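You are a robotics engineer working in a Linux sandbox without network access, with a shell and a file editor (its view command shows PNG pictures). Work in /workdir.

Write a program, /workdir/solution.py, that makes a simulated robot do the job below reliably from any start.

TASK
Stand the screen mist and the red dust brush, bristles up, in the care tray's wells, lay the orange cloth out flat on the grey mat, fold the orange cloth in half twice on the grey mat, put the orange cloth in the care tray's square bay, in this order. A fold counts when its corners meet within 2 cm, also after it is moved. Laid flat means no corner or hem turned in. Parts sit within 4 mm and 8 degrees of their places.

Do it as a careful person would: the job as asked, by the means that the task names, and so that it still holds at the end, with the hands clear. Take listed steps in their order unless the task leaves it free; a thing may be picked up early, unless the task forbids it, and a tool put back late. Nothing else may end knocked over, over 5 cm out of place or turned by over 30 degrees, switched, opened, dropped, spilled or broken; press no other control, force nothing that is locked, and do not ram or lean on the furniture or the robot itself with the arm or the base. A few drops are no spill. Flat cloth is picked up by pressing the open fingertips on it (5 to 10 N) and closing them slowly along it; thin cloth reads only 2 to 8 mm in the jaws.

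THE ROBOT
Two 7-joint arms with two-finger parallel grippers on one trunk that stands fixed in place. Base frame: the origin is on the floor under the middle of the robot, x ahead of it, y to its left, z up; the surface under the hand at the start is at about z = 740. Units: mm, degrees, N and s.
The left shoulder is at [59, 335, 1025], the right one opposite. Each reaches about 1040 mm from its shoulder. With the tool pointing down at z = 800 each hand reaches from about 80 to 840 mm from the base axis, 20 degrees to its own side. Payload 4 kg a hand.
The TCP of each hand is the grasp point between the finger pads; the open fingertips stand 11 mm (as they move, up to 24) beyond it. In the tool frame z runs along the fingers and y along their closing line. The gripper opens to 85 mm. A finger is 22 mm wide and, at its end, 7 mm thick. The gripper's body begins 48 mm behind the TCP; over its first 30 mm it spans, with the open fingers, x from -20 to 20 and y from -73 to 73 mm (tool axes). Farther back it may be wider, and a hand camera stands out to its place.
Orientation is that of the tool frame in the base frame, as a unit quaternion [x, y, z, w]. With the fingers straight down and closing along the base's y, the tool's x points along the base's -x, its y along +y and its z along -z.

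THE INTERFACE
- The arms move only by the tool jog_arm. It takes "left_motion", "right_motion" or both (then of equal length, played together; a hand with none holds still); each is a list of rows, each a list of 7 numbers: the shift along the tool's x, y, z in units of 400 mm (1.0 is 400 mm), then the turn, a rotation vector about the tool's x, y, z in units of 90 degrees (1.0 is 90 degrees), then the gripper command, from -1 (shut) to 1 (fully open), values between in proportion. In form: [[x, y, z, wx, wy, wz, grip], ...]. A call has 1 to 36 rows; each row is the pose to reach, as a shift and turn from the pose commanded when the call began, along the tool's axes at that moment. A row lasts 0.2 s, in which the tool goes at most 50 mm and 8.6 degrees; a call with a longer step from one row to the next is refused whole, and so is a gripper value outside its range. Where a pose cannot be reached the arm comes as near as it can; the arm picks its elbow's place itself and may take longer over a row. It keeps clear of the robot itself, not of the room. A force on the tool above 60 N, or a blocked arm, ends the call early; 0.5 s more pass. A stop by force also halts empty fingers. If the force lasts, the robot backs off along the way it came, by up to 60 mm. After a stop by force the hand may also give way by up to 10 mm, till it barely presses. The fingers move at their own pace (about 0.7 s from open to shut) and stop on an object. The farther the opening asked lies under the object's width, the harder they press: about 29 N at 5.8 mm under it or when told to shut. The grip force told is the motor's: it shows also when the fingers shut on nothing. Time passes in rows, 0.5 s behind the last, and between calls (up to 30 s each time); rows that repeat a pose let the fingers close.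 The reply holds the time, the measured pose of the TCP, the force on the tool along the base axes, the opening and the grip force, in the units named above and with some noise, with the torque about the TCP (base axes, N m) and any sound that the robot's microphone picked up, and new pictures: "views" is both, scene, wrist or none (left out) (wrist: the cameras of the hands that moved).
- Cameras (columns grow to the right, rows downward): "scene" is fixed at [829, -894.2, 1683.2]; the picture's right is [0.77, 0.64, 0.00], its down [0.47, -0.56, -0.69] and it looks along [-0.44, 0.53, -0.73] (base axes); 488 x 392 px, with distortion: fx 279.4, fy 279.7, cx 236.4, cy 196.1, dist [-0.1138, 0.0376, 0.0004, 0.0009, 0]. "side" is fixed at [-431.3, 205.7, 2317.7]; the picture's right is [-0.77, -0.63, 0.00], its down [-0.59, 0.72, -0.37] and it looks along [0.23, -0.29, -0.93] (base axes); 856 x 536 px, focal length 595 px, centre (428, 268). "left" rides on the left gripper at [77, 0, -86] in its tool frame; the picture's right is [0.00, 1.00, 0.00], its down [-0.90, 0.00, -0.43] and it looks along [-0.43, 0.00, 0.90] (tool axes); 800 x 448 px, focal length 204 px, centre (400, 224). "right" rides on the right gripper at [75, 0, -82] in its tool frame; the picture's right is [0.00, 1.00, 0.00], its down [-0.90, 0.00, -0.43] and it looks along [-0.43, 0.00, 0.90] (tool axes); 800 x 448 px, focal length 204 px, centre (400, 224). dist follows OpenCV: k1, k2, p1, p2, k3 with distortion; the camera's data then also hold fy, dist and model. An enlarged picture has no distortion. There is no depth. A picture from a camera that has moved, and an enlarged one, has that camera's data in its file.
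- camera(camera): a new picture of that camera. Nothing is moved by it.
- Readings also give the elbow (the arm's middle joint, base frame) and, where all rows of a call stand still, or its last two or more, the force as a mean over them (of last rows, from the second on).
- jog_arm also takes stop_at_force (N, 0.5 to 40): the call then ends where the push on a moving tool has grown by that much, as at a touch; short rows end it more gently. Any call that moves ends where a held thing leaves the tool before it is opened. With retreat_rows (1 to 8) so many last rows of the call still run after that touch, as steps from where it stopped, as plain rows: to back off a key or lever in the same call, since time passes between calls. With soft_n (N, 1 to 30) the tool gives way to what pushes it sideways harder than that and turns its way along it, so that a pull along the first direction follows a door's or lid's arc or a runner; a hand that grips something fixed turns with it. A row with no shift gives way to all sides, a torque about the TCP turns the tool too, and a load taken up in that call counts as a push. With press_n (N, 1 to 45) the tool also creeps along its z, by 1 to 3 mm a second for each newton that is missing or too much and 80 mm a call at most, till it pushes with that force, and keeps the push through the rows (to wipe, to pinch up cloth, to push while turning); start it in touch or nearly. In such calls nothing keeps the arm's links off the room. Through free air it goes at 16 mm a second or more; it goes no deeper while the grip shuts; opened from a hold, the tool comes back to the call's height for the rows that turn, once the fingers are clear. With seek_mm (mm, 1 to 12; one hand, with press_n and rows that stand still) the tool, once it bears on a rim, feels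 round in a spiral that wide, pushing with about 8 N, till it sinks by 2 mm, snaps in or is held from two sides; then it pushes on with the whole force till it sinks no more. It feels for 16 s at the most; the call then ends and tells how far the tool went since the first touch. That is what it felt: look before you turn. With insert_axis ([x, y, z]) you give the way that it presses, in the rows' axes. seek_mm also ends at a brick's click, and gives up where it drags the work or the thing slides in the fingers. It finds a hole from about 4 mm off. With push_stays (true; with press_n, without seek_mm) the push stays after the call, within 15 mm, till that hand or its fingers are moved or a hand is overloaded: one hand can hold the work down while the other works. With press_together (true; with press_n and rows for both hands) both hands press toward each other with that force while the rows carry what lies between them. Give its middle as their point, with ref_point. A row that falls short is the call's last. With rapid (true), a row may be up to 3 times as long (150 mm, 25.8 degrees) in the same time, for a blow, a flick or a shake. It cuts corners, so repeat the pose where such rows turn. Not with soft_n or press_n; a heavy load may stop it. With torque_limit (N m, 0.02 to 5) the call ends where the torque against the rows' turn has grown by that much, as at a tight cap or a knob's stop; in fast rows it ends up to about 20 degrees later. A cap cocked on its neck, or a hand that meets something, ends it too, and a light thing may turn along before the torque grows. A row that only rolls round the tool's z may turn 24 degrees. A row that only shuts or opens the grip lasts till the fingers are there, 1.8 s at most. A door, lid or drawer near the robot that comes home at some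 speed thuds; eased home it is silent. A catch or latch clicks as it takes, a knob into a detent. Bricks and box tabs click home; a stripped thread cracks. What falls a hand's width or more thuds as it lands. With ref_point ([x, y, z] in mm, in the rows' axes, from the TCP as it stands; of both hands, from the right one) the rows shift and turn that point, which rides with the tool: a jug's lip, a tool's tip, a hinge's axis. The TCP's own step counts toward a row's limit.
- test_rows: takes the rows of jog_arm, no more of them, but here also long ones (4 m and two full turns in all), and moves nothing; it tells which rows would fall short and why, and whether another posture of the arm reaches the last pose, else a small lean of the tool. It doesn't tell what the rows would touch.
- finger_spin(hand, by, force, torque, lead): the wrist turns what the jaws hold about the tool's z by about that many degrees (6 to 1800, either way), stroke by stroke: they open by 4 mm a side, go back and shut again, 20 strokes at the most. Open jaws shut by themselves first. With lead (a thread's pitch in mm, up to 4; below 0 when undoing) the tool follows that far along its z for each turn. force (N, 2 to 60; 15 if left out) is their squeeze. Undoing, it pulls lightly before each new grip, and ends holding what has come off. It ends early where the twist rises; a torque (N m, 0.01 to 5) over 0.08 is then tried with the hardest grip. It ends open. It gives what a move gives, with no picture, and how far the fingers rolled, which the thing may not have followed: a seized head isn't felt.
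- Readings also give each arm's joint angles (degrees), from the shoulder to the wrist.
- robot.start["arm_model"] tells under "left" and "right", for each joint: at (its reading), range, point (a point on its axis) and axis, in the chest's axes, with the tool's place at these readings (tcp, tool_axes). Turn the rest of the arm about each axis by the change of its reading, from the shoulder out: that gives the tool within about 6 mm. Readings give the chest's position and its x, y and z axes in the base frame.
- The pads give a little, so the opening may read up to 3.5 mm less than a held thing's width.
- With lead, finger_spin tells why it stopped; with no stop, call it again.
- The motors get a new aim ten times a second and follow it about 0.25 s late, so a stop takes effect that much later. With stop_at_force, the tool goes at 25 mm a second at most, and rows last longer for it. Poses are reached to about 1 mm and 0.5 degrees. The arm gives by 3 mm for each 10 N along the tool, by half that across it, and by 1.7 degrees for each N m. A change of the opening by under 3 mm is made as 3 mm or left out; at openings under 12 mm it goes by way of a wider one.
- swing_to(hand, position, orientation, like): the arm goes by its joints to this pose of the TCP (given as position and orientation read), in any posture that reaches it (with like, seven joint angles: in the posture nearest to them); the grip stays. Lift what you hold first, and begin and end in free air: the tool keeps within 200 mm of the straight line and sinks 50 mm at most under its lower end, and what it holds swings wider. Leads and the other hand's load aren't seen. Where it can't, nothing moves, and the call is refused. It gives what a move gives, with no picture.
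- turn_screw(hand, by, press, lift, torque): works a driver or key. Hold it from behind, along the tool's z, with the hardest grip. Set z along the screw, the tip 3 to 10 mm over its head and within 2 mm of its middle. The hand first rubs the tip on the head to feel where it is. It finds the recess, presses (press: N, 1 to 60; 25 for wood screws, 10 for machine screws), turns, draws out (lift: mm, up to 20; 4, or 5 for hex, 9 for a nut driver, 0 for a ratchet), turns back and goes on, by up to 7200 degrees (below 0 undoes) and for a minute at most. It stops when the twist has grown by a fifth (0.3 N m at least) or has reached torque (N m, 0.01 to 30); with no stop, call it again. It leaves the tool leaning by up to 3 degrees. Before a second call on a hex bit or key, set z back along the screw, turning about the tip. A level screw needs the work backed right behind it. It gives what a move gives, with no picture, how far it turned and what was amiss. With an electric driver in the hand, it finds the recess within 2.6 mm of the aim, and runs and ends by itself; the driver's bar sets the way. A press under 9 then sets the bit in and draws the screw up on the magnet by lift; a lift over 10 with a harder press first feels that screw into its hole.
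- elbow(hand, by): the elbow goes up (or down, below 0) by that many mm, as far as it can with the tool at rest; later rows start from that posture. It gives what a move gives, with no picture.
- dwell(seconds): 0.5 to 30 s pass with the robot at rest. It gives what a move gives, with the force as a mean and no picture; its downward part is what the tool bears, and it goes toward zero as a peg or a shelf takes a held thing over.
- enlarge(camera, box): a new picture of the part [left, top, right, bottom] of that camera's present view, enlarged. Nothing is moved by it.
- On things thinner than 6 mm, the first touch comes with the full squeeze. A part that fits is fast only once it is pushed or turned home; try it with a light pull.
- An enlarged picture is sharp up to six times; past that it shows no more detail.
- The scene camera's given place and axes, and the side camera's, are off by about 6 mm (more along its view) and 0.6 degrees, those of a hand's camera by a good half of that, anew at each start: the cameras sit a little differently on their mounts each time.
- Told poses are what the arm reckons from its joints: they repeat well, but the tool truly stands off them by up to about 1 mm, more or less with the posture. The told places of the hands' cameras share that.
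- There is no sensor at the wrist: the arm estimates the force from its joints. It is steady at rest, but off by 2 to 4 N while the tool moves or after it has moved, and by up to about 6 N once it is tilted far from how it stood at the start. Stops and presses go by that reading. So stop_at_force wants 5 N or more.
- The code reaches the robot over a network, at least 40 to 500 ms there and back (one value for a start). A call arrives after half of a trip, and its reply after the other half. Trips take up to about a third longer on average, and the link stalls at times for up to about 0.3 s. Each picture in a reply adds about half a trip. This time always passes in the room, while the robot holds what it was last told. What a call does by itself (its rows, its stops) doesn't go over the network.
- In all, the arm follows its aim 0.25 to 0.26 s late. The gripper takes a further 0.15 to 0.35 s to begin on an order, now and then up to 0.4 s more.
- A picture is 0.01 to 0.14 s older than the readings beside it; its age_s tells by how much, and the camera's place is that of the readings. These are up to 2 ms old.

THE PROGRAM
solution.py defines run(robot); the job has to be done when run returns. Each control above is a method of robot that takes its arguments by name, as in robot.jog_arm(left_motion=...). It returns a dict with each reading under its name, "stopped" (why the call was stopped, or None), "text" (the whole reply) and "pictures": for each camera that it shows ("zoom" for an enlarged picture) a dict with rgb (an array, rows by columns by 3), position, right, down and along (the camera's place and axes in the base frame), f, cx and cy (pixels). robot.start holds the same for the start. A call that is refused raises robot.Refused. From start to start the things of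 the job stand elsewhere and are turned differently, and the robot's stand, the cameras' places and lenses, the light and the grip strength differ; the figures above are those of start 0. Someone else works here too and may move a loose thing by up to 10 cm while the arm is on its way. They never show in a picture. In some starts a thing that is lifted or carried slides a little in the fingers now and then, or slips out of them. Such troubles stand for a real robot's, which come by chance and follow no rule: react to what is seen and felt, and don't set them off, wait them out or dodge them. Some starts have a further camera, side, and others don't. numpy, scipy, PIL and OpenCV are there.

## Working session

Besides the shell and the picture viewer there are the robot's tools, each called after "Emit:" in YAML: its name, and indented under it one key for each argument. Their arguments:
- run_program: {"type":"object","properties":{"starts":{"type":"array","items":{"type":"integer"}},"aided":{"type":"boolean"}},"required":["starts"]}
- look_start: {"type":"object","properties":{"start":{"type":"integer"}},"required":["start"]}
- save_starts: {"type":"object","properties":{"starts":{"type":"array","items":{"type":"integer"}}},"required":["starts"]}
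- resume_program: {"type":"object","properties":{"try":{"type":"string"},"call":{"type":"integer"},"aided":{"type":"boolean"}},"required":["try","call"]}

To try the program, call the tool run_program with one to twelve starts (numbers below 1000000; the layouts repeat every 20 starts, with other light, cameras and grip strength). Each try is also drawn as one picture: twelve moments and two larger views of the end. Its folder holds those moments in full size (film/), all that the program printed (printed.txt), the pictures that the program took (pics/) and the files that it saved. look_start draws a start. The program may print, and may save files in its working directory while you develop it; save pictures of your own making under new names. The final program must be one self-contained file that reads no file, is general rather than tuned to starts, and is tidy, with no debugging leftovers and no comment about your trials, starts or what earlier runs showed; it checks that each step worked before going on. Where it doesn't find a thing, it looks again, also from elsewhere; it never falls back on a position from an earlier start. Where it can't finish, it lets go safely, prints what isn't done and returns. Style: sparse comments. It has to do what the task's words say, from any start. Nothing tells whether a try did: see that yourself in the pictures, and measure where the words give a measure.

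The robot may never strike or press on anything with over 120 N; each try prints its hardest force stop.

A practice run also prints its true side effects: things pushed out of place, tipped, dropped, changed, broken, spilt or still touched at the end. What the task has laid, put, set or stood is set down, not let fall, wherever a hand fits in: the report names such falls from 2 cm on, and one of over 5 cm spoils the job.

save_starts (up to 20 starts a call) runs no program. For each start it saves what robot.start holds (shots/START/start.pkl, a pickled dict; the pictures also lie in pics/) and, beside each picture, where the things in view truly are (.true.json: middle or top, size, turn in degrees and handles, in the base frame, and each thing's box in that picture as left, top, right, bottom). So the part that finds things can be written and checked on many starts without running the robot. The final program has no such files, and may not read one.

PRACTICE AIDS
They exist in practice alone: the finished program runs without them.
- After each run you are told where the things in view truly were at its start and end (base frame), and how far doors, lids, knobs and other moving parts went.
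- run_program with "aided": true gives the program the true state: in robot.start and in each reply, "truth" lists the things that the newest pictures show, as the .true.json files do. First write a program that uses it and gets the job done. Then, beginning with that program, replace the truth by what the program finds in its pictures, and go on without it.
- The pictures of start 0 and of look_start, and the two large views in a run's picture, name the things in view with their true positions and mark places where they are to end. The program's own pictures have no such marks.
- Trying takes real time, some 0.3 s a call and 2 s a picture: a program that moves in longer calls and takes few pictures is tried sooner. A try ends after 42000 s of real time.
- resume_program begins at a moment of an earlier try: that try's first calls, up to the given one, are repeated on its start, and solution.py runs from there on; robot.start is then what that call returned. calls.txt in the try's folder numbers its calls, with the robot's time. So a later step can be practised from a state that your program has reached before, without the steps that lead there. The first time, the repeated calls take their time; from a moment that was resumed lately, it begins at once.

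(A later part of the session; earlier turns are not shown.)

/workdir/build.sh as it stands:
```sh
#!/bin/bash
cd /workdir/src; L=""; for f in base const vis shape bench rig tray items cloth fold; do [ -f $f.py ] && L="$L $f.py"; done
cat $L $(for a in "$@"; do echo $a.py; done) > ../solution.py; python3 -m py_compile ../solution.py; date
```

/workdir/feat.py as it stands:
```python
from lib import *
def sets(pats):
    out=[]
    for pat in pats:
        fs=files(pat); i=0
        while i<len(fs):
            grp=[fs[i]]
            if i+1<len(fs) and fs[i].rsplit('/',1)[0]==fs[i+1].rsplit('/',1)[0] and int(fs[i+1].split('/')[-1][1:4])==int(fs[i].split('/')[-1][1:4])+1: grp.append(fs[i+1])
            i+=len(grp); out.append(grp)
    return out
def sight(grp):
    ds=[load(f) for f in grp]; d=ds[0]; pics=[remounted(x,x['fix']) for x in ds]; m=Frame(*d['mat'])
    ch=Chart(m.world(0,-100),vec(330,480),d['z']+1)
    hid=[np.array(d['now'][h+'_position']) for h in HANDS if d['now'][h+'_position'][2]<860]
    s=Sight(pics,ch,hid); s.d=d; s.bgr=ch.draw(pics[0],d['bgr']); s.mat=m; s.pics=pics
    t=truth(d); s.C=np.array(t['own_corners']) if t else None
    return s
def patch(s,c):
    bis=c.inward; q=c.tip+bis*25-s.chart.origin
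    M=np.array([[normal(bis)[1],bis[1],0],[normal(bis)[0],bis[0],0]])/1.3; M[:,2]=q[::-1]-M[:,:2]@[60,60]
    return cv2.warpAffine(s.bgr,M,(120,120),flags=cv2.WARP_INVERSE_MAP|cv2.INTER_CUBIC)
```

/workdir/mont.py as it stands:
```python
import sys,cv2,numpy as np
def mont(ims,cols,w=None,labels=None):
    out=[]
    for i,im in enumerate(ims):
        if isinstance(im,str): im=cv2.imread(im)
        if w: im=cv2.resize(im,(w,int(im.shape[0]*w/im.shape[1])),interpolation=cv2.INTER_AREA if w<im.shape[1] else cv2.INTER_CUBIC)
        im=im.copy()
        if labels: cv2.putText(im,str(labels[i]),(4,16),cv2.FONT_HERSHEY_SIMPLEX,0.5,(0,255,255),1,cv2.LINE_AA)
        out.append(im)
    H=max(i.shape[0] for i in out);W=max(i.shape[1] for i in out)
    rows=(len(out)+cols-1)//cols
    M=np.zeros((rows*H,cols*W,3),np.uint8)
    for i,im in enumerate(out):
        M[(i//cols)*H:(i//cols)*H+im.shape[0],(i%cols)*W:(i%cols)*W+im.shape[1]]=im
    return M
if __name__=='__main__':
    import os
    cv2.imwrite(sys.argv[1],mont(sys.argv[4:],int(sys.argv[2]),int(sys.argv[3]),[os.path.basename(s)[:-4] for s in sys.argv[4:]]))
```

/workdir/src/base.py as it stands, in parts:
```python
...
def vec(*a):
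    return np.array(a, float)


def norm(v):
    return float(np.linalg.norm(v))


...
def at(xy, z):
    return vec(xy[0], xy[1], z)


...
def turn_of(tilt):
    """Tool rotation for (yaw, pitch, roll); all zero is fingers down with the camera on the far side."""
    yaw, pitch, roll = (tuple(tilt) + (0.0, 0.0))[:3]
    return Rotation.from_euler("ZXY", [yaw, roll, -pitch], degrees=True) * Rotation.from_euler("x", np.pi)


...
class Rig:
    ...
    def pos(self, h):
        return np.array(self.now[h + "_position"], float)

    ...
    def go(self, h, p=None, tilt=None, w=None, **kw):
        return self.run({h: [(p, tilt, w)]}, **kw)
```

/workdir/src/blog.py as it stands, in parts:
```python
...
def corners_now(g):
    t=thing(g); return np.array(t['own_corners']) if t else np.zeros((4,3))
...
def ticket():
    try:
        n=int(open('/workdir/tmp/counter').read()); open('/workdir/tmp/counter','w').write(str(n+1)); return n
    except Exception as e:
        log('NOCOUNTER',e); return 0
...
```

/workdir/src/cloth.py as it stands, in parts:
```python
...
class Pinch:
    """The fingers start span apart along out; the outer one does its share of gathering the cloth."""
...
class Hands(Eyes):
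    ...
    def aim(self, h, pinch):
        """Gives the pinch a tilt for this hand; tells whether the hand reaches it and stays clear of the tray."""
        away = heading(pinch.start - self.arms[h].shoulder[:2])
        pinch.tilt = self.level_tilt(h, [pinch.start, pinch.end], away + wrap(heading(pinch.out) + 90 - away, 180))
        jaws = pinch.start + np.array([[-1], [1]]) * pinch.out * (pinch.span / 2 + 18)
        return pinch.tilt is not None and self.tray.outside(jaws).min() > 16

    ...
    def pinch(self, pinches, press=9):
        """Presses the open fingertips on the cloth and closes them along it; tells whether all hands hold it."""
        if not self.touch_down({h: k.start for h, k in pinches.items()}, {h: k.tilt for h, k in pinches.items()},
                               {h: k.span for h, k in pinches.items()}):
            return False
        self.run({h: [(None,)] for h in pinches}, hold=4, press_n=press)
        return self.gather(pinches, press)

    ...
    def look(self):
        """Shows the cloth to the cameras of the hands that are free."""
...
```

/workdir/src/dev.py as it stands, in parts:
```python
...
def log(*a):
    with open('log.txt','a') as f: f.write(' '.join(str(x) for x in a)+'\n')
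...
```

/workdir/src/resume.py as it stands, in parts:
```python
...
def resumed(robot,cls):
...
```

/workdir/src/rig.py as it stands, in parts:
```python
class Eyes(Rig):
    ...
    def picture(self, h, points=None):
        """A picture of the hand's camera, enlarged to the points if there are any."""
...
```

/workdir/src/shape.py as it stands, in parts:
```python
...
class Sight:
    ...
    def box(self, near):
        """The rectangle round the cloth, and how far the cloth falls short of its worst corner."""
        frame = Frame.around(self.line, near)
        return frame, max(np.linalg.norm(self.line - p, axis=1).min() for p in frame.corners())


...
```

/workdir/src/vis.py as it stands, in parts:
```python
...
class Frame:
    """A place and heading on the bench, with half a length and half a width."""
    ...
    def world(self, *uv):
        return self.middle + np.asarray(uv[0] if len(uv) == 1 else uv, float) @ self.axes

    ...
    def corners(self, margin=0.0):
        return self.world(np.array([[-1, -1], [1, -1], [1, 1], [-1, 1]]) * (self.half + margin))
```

Emit:
resume_program:
  try: "043_start8"
  call: 139
  aided: true

```text
start 8: the program ran to its end; ended at 318 s after 32 calls; force stops 0; side effects: none; picture: runs/048_start8/film.png
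truly, at the start (base frame, mm): screen mist middle [463.0, 374.0, 785.0], turned 45.0 degrees; red dust brush middle [436.0, 273.0, 768.0], turned -87.0 degrees; orange cloth middle [511.0, -223.0, 764.0], its own corners [[523.0, -224.0, 741.0], [524.0, -322.0, 741.0], [491.0, -205.0, 803.0], [552.0, -113.0, 745.0]], 24% lying open; grey mat top [618.0, 55.0, 740.0], turned -90.0 degrees; care tray's square bay top [607.0, 365.0, 744.0], turned -90.0 degrees; care tray middle [638.0, 365.0, 755.0], turned -90.0 degrees
truly, at the end (base frame, mm): screen mist middle [463.0, 374.0, 785.0], turned 45.0 degrees; red dust brush middle [436.0, 273.0, 768.0], turned -87.0 degrees; orange cloth middle [632.0, 55.0, 741.0], its own corners [[776.0, -93.0, 746.0], [481.0, -90.0, 741.0], [504.0, 201.0, 741.0], [760.0, 182.0, 741.0]], 96% lying open; grey mat top [618.0, 55.0, 740.0], turned -90.0 degrees; care tray's square bay top [607.0, 365.0, 744.0], turned -90.0 degrees; care tray middle [638.0, 365.0, 755.0], turned -90.0 degrees; white charging lead middle [717.0, -310.0, 742.0]
```

```bash
cd /workdir; grep -h -E 'DEFECT|CRASH|Error|TICKET|>> ' runs/04[78]*/log.txt; python3 tv.py 7 270 '04[678]_start8/k*look*'
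```

```text
TICKET 1
DEFECT start 35.1 [2, 6, 52, 5]
>> pinch True
>> stretch 281.15
>> lay_flat None
DEFECT flat 26.2 [1, 4, 33, 17]
TICKET 2
DEFECT start 16.9 [2, 7, 25, 6]
>> pinch True
>> stretch 278.89
>> lay_away 
DEFECT away 15.3 [1, 13, 42, 5]
>> pinch True
>> stretch 280.12
>> lay_flat None
DEFECT flat 21.7 [1, 1, 28, 21]
```

View /workdir/tmp/a.png

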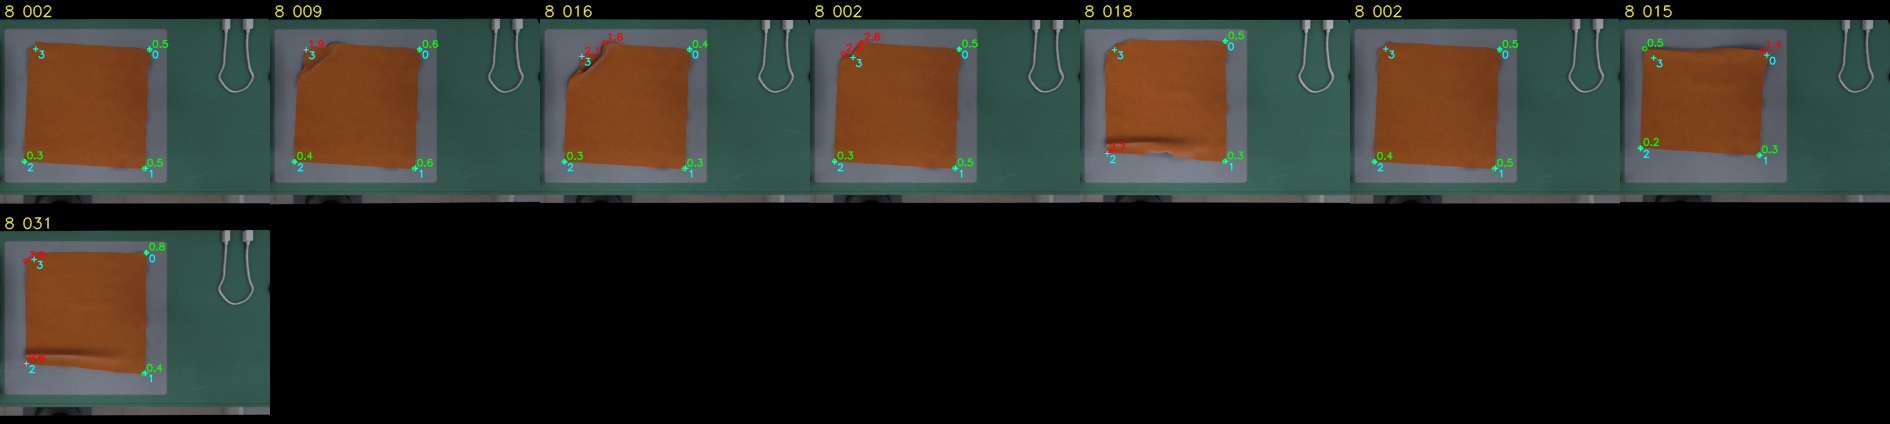

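```bash
cd /workdir && cat > src/exp19.py <<'EOF'

def state(g,tag):
    s=g.look(); sq,gap=s.box(g.mat.angle); C=corners_now(g)
    log('DEFECT',tag,round(gap,1),[int(np.linalg.norm(C[:,:2]-c,axis=1).min()) for c in sq.corners()]); return s,sq
def peek(g,h,P,yaw,pitch,dist=45):
    t=vec(yaw,pitch,0); R=turn_of(t); p=P-R.apply([0,0,24+dist])
    g.go(h,p,t,85); g.picture(h,P+np.array([[a,b,c] for a in(-25,25) for b in(-25,25) for c in(0,5)]))
def run(robot):
    g=resumed(robot,Folder); m=g.mat; g.tray=Frame(m.world(20,310),m.angle,(131,100)); n=ticket(); log('TICKET',n)
    s,sq=state(g,'start'); P=corners_now(g)[3]
    peek(g,'left',P,45,25,20); peek(g,'left',P,20,-0,20)
    # lift the corner region with the right hand so that the corner is in the air
    c=sq.world(sq.half); k=Pinch(c-sq.axes[1]*65-sq.axes[0]*12,sq.axes[1],46)
    g.go('left',at(c+vec(-100,120),g.z+200),(-60,30))
    if g.aim('right',k) and g.pinch({'right':k}):
        g.run({'right':[(g.pos('right')+vec(-40,0,100),)]},step=15,hold=3); g.picture('left'); P=corners_now(g)[3]
        g.picture('left',P+np.array([[a,b,c] for a in(-30,30) for b in(-30,30) for c in(-20,20)]))
        g.picture('right',P+np.array([[a,b,c] for a in(-30,30) for b in(-30,30) for c in(-20,20)]))
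        p=g.pos('right')
        g.run({'right':[(p+vec(0,dy,dz),) for _ in range(4) for dy,dz in((0,70),(0,0))]},step=140,rapid=True,hold=3); P=corners_now(g)[3]
        g.picture('left',P+np.array([[a,b,c] for a in(-30,30) for b in(-30,30) for c in(-20,20)]))
        g.run({'right':[(p+vec(0,dy,dz),) for _ in range(4) for dy,dz in((-60,40),(30,40))]},step=140,rapid=True,hold=3); P=corners_now(g)[3]
        g.picture('left',P+np.array([[a,b,c] for a in(-30,30) for b in(-30,30) for c in(-20,20)]))
EOF
./build.sh dev resume blog exp19 guard
```

```text
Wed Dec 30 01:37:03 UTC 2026
```

Emit:
resume_program:
  try: "043_start8"
  call: 139
  aided: true

```text
start 8: the program ran to its end; ended at 293 s after 21 calls; force stops 0; side effects: microfibre is still touched; picture: runs/049_start8/film.png
truly, at the start (base frame, mm): screen mist middle [463.0, 374.0, 785.0], turned 45.0 degrees; red dust brush middle [436.0, 273.0, 768.0], turned -87.0 degrees; orange cloth middle [511.0, -223.0, 764.0], its own corners [[523.0, -224.0, 741.0], [524.0, -322.0, 741.0], [491.0, -205.0, 803.0], [552.0, -113.0, 745.0]], 24% lying open; grey mat top [618.0, 55.0, 740.0], turned -90.0 degrees; care tray's square bay top [607.0, 365.0, 744.0], turned -90.0 degrees; care tray middle [638.0, 365.0, 755.0], turned -90.0 degrees
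truly, at the end (base frame, mm): screen mist middle [463.0, 374.0, 785.0], turned 45.0 degrees; red dust brush middle [436.0, 273.0, 768.0], turned -87.0 degrees; orange cloth middle [653.0, 90.0, 783.0], its own corners [[810.0, 43.0, 741.0], [533.0, -62.0, 741.0], [590.0, 213.0, 741.0], [711.0, 153.0, 873.0]], 59% lying open; care tray's square bay top [607.0, 365.0, 744.0], turned -90.0 degrees; care tray middle [638.0, 365.0, 755.0], turned -90.0 degrees
```

```bash
cd /workdir; grep -h -E 'DEFECT|CRASH|Error|TICKET|>> |REFU' runs/049*/log.txt; python3 kv.py 3 620 '049_start8/k00[5-9]*' '049_start8/k0[12]*'
```

```text
TICKET 3
DEFECT start 16.9 [2, 7, 25, 6]
>> pinch True
```

View /workdir/tmp/a.png

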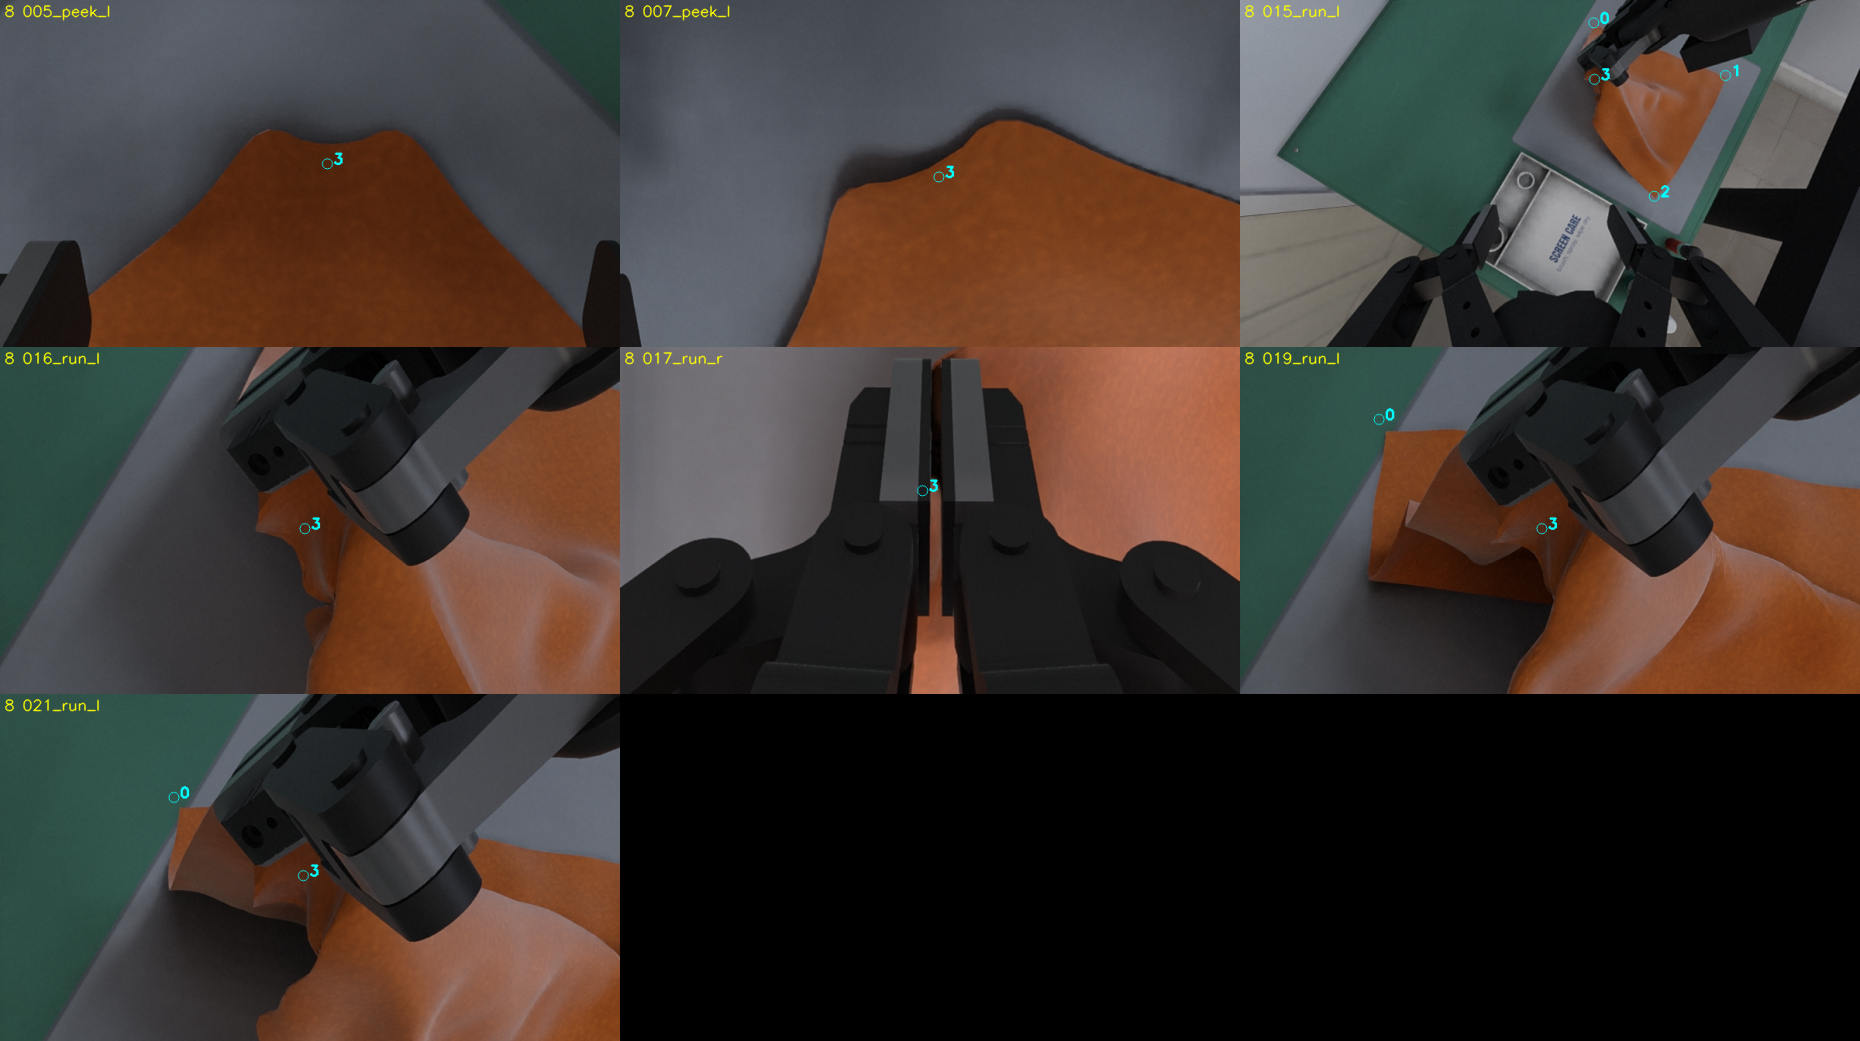

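```bash
cd /workdir && ls && wc -l src/*.py && cat build.sh && cat src/base.py src/const.py src/vis.py
```

```text
__pycache__
build.sh
feat.py
kv.py
lib.py
mkresume.py
mock.py
mont.py
pics
runs
shots
solution.py
src
start0
story.py
summ.py
tmp
tv.py
   174 src/base.py
    78 src/bench.py
    39 src/blog.py
   380 src/cloth.py
    11 src/const.py
    49 src/dev.py
    22 src/exp1.py
    16 src/exp10.py
     9 src/exp11.py
     6 src/exp12.py
    44 src/exp13.py
    18 src/exp14.py
    26 src/exp15.py
    23 src/exp16.py
    29 src/exp17.py
    26 src/exp18.py
    23 src/exp19.py
    12 src/exp2.py
    19 src/exp3.py
    17 src/exp4.py
    32 src/exp5.py
    58 src/exp6.py
    65 src/exp7.py
    74 src/exp8.py
    89 src/exp9.py
   128 src/fold.py
     6 src/guard.py
    17 src/resume.py
    75 src/rig.py
   102 src/shape.py
    10 src/t.py
   135 src/vis.py
    71 src/xlib.py
  1883 total
#!/bin/bash
cd /workdir/src; L=""; for f in base const vis shape bench rig tray items cloth fold; do [ -f $f.py ] && L="$L $f.py"; done
cat $L $(for a in "$@"; do echo $a.py; done) > ../solution.py; python3 -m py_compile ../solution.py; date
import cv2
import numpy as np
from scipy import ndimage, optimize
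from scipy.spatial.transform import Rotation

HANDS = ("left", "right")
SIDE = {"left": 1.0, "right": -1.0}
UP = np.array([0.0, 0.0, 1.0])


def vec(*a):
    return np.array(a, float)


def norm(v):
    return float(np.linalg.norm(v))


def unit(v):
    return np.asarray(v, float) / max(norm(v), 1e-9)


def at(xy, z):
    return vec(xy[0], xy[1], z)


def heading(v):
    return float(np.degrees(np.arctan2(v[1], v[0])))


def toward(angle):
    return vec(np.cos(np.radians(angle)), np.sin(np.radians(angle)))


def wrap(angle, period=360.0):
    return (angle + period / 2) % period - period / 2


def turn_of(tilt):
    """Tool rotation for (yaw, pitch, roll); all zero is fingers down with the camera on the far side."""
    yaw, pitch, roll = (tuple(tilt) + (0.0, 0.0))[:3]
    return Rotation.from_euler("ZXY", [yaw, roll, -pitch], degrees=True) * Rotation.from_euler("x", np.pi)


def tilt_of(rotation):
    yaw, roll, pitch = (rotation * Rotation.from_euler("x", np.pi)).as_euler("ZXY", degrees=True)
    return vec(yaw, -pitch, roll)


class Arm:
    """Kinematics of one arm, from the model that the robot gives."""

    def __init__(self, start, hand):
        model = start["arm_model"][hand]
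        chest, axes = np.array(start["chest position"]), np.array(start["chest axes"])
        self.zero = np.array(model["at"])
        self.range = np.array(model["range"])
        self.points = np.array(model["point"]) @ axes + chest
        self.axes = np.array(model["axis"]) @ axes
        self.tcp = np.array(model["tcp"]) @ axes + chest
        self.tool = (np.array(model["tool_axes"]) @ axes).T
        self.shoulder = self.points[1]
        self.length = norm(self.points[3] - self.points[1]) + norm(self.points[5] - self.points[3])
        self.hand_length = norm(self.tcp - self.points[5])
        self.home = vec(0, 25, 0, 90, 0, 65, 0)

    def forward(self, joints):
        p, tool = self.tcp, self.tool
        turns = Rotation.from_rotvec(self.axes * (joints - self.zero)[:, None], degrees=True).as_matrix()
        for point, turn in zip(self.points[::-1], turns[::-1]):
            p, tool = point + turn @ (p - point), turn @ tool
        return p, tool

    def posture(self, p, tilt):
        """Joint angles near the home posture for a pose, and the miss in mm."""
        goal = turn_of(tilt).as_matrix()

        def miss(q):
            tcp, tool = self.forward(q)
            return np.r_[tcp - p, 200 * (tool - goal).ravel(), 0.02 * (q - self.home)]

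        fit = optimize.least_squares(miss, self.home, bounds=(self.range[:, 0] + 2, self.range[:, 1] - 2), max_nfev=40)
        return fit.x, norm(fit.fun[:12])

    def slack(self, p, tilt):
        """How much farther the arm could stretch at this pose."""
        return self.length - norm(p - turn_of(tilt).apply([0, 0, self.hand_length]) - self.shoulder)


class Rig:
    """Moves the hands to poses in the base frame and keeps the newest readings."""

    def __init__(self, robot):
        self.robot = robot
        self.now = dict(robot.start)
        self.arms = {h: Arm(robot.start, h) for h in HANDS}
        self.opening = {h: 0.0 if self.now[h + "_grip_force"] > 5 else min(85.0, self.width(h)) for h in HANDS}

    def call(self, name, **kw):
        reply = getattr(self.robot, name)(**kw)
        self.now.update(reply)
        return reply

    def pos(self, h):
        return np.array(self.now[h + "_position"], float)

    def rot(self, h):
        return Rotation.from_quat(self.now[h + "_orientation"])

    def tilt(self, h):
        yaw, pitch, roll = tilt_of(self.rot(h))
        return vec(wrap(yaw + 45 * SIDE[h]) - 45 * SIDE[h], pitch, roll)

    def width(self, h):
        return self.now[h + "_grip_width"]

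    def force(self, h):
        return np.array(self.now[h + "_contact_force"], float)

    def swing(self, h, p, tilt):
        joints, _ = self.arms[h].posture(p, tilt)
        try:
            self.call("swing_to", hand=h, position=p.tolist(), orientation=turn_of(tilt).as_quat().tolist(),
                      like=joints.tolist())
        except self.robot.Refused:
            return False
        return norm(self.pos(h) - p) < 20

    def plan(self, paths, step, turn):
        """Cuts paths of (position, tilt, opening) into rows that the hands play together; None keeps a value."""
        last = {h: (self.pos(h), self.tilt(h), self.opening[h]) for h in paths}
        out = {h: [] for h in paths}
        for i in range(max(len(path) for path in paths.values())):
            goal, count = {}, 1
            for h, path in paths.items():
                p, tilt, w = (tuple(path[min(i, len(path) - 1)]) + (None, None))[:3]
                p = last[h][0] if p is None else p
                tilt = last[h][1] if tilt is None else np.r_[tilt, 0, 0][:3]
                goal[h] = (p, tilt, last[h][2] if w is None else w)
                change = np.abs(tilt - last[h][1])
                count = max(count, norm(p - last[h][0]) / step, (np.hypot(*change[:2]) + change[2]) / turn)
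            shares = np.linspace(0, 1, int(np.ceil(count)) + 1)[1:]
            for h in paths:
                (p0, t0, _), (p1, t1, w) = last[h], goal[h]
                out[h] += [(p0 + (p1 - p0) * s, t0 + (t1 - t0) * s, w) for s in shares]
            last = goal
        return out

    def run(self, paths, step=48.0, turn=8.2, hold=0, **kw):
        """Plays the paths; tells whether every hand got to the end of its own."""
        plan = {h: rows + rows[-1:] * hold for h, rows in self.plan(paths, step, turn).items()}
        for i in range(0, len(next(iter(plan.values()))), 36):
            motions = {}
            for h, rows in plan.items():
                p0, back = self.pos(h), self.rot(h).inv()
                motions[h + "_motion"] = [np.r_[back.apply(p - p0) / 400,
                                                (back * turn_of(tilt)).as_rotvec(degrees=True) / 90,
                                                np.clip(w / 42.5 - 1, -1, 1)].tolist()
                                          for p, tilt, w in rows[i:i + 36]]
            try:
                reply = self.call("jog_arm", **motions, **kw)
            except self.robot.Refused:
                return False
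            arrived = not reply["stopped"]
            for h, rows in plan.items():
                p, tilt, self.opening[h] = rows[i:i + 36][-1]
                off = np.degrees((self.rot(h).inv() * turn_of(tilt)).magnitude())
                arrived &= "press_n" in kw or (norm(self.pos(h) - p) < 8 and off < 4)
            if not arrived:
                return False
        return True

    def go(self, h, p=None, tilt=None, w=None, **kw):
        return self.run({h: [(p, tilt, w)]}, **kw)


BENCH_Z = 740.0
MAT_HALF = vec(190, 200)
CLOTH = 298.0
SPANS = (51.0, 66.0, 80.0)
ROUNDS = 40


class GiveUp(Exception):
    pass


def project(pic, points):
    d = np.asarray(points, float) - pic["position"]
    depth = np.maximum(d @ pic["along"], 1e-3)
    x, y = (d @ pic["right"]) / depth, (d @ pic["down"]) / depth
    if pic.get("dist") is not None:
        k1, k2, p1, p2, k3 = pic["dist"]
        r2 = np.minimum(x * x + y * y, 6.0)
        grow = 1 + r2 * (k1 + r2 * (k2 + r2 * k3))
        x, y = x * grow + 2 * p1 * x * y + p2 * (r2 + 2 * x * x), y * grow + 2 * p2 * x * y + p1 * (r2 + 2 * y * y)
    return np.stack([pic["cx"] + pic["f"] * x, pic["cy"] + pic.get("fy", pic["f"]) * y], -1)


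def lift_to(xy, z):
    xy = np.asarray(xy, float)
    return np.concatenate([xy, np.broadcast_to(z, xy.shape[:-1])[..., None]], -1)


def sample(pic, image, points):
    """The image's values where the points show; NaN outside the picture."""
    uv = project(pic, points) - 0.5
    return ndimage.map_coordinates(image, [uv[..., 1], uv[..., 0]], order=1, cval=np.nan)


def remounted(pic, fix):
    """The picture with its camera shifted (mm) and turned (degrees) along its own axes."""
    axes = np.array([pic["right"], pic["down"], pic["along"]])
    right, down, along = Rotation.from_rotvec(fix[3:], degrees=True).as_matrix().T @ axes
    return dict(pic, position=pic["position"] + fix[:3] @ axes, right=right, down=down, along=along)


def channels(rgb, blur=0.7):
    return np.moveaxis(cv2.GaussianBlur(rgb.astype(np.float32), (0, 0), blur), -1, 0)


def warmth(rgb, blur=0.7):
    """Below zero on the green bench, near zero on grey, above zero on orange and red."""
    r, g, _ = channels(rgb, blur)
    return (r - g) / (r + g + 8)


def green(rgb):
    r, g, b = channels(rgb)
    return (g - r > 0.14 * (r + g + 8)) & (g > b)


def grey(rgb):
    r, g, b = channels(rgb)
    return (np.abs(r - g) < 0.1 * (r + g)) & (np.abs(b - g) < 0.16 * (b + g)) & (g > 48)


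def orange(rgb):
    r, g, b = channels(rgb)
    return (r - g > 0.04 * (r + g + 8)) & (r - b > 0.24 * (r + b + 8)) & (g > 0.28 * r)


def disc(radius):
    size = 2 * int(round(radius)) + 1
    return cv2.getStructuringElement(cv2.MORPH_ELLIPSE, (size, size))


def morph(mask, how, radius):
    return cv2.morphologyEx(mask.astype(np.uint8), how, disc(radius)) > 0


def largest(mask):
    labels, count = ndimage.label(mask)
    return labels == 1 + np.argmax(np.bincount(labels.ravel())[1:]) if count else mask


def hull_of(mask):
    out = np.zeros(mask.shape, np.uint8)
    if mask.any():
        cv2.fillConvexPoly(out, cv2.convexHull(cv2.findNonZero(mask.astype(np.uint8))), 1)
    return out > 0


class Chart:
    """A grid on a level; rows run along x, columns along y."""

    def __init__(self, middle, half, z, cell=1.0):
        self.cell, self.z = cell, z
        self.origin = np.asarray(middle[:2], float) - half
        self.shape = tuple((2 * np.asarray(half) / cell).astype(int) + 1)
        self.xy = self.origin + np.moveaxis(np.indices(self.shape), 0, -1) * cell

    def draw(self, pic, image=None, z=None):
        uv = project(pic, lift_to(self.xy, self.z if z is None else z)).clip(-9, 9999).astype(np.float32) - 0.5
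        return cv2.remap(pic["rgb"] if image is None else image, uv[..., 0], uv[..., 1], cv2.INTER_LINEAR)

    def mask(self, pic, test, z=None):
        return self.draw(pic, test(pic["rgb"]).astype(np.float32), z) > 0.5

    def read(self, image, xy):
        cells = np.moveaxis((np.asarray(xy, float) - self.origin) / self.cell, -1, 0)
        return ndimage.map_coordinates(image.astype(np.float32), cells.reshape(2, -1), order=1).reshape(cells.shape[1:])

    def outline(self, mask):
        """The border of the mask as points 1 mm apart, counterclockwise."""
        found, _ = cv2.findContours(mask.astype(np.uint8), cv2.RETR_EXTERNAL, cv2.CHAIN_APPROX_NONE)
        line = self.origin + max(found, key=len)[:, 0, ::-1] * self.cell
        if cv2.contourArea(line.astype(np.float32), True) < 0:
            line = line[::-1]
        line = ndimage.gaussian_filter1d(line, 1.0 / self.cell, axis=0, mode="wrap")
        line = np.vstack([line, line[:1]])
        run = np.r_[0, np.cumsum(np.linalg.norm(np.diff(line, axis=0), axis=1))]
        return np.stack([np.interp(np.arange(0, run[-1]), run, line[:, k]) for k in (0, 1)], 1)


class Frame:
    """A place and heading on the bench, with half a length and half a width."""

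    def __init__(self, middle, angle, half=(0.0, 0.0)):
        self.middle, self.angle, self.half = np.array(middle[:2], float), float(angle), np.array(half, float)
        self.axes = np.array([toward(angle), toward(angle + 90)])

    @classmethod
    def around(cls, points, near=0.0):
        box = cv2.boxPoints(cv2.minAreaRect(np.asarray(points, np.float32))).astype(float)
        frame = cls(box.mean(0), near + wrap(heading(box[1] - box[0]) - near, 90))
        frame.half = np.abs(frame.local(box)).mean(0)
        return frame

    def world(self, *uv):
        return self.middle + np.asarray(uv[0] if len(uv) == 1 else uv, float) @ self.axes

    def local(self, xy):
        return (np.asarray(xy, float)[..., :2] - self.middle) @ self.axes.T

    def outside(self, xy):
        return (np.abs(self.local(xy)) - self.half).max(-1)

    def corners(self, margin=0.0):
        return self.world(np.array([[-1, -1], [1, -1], [1, 1], [-1, 1]]) * (self.half + margin))
```

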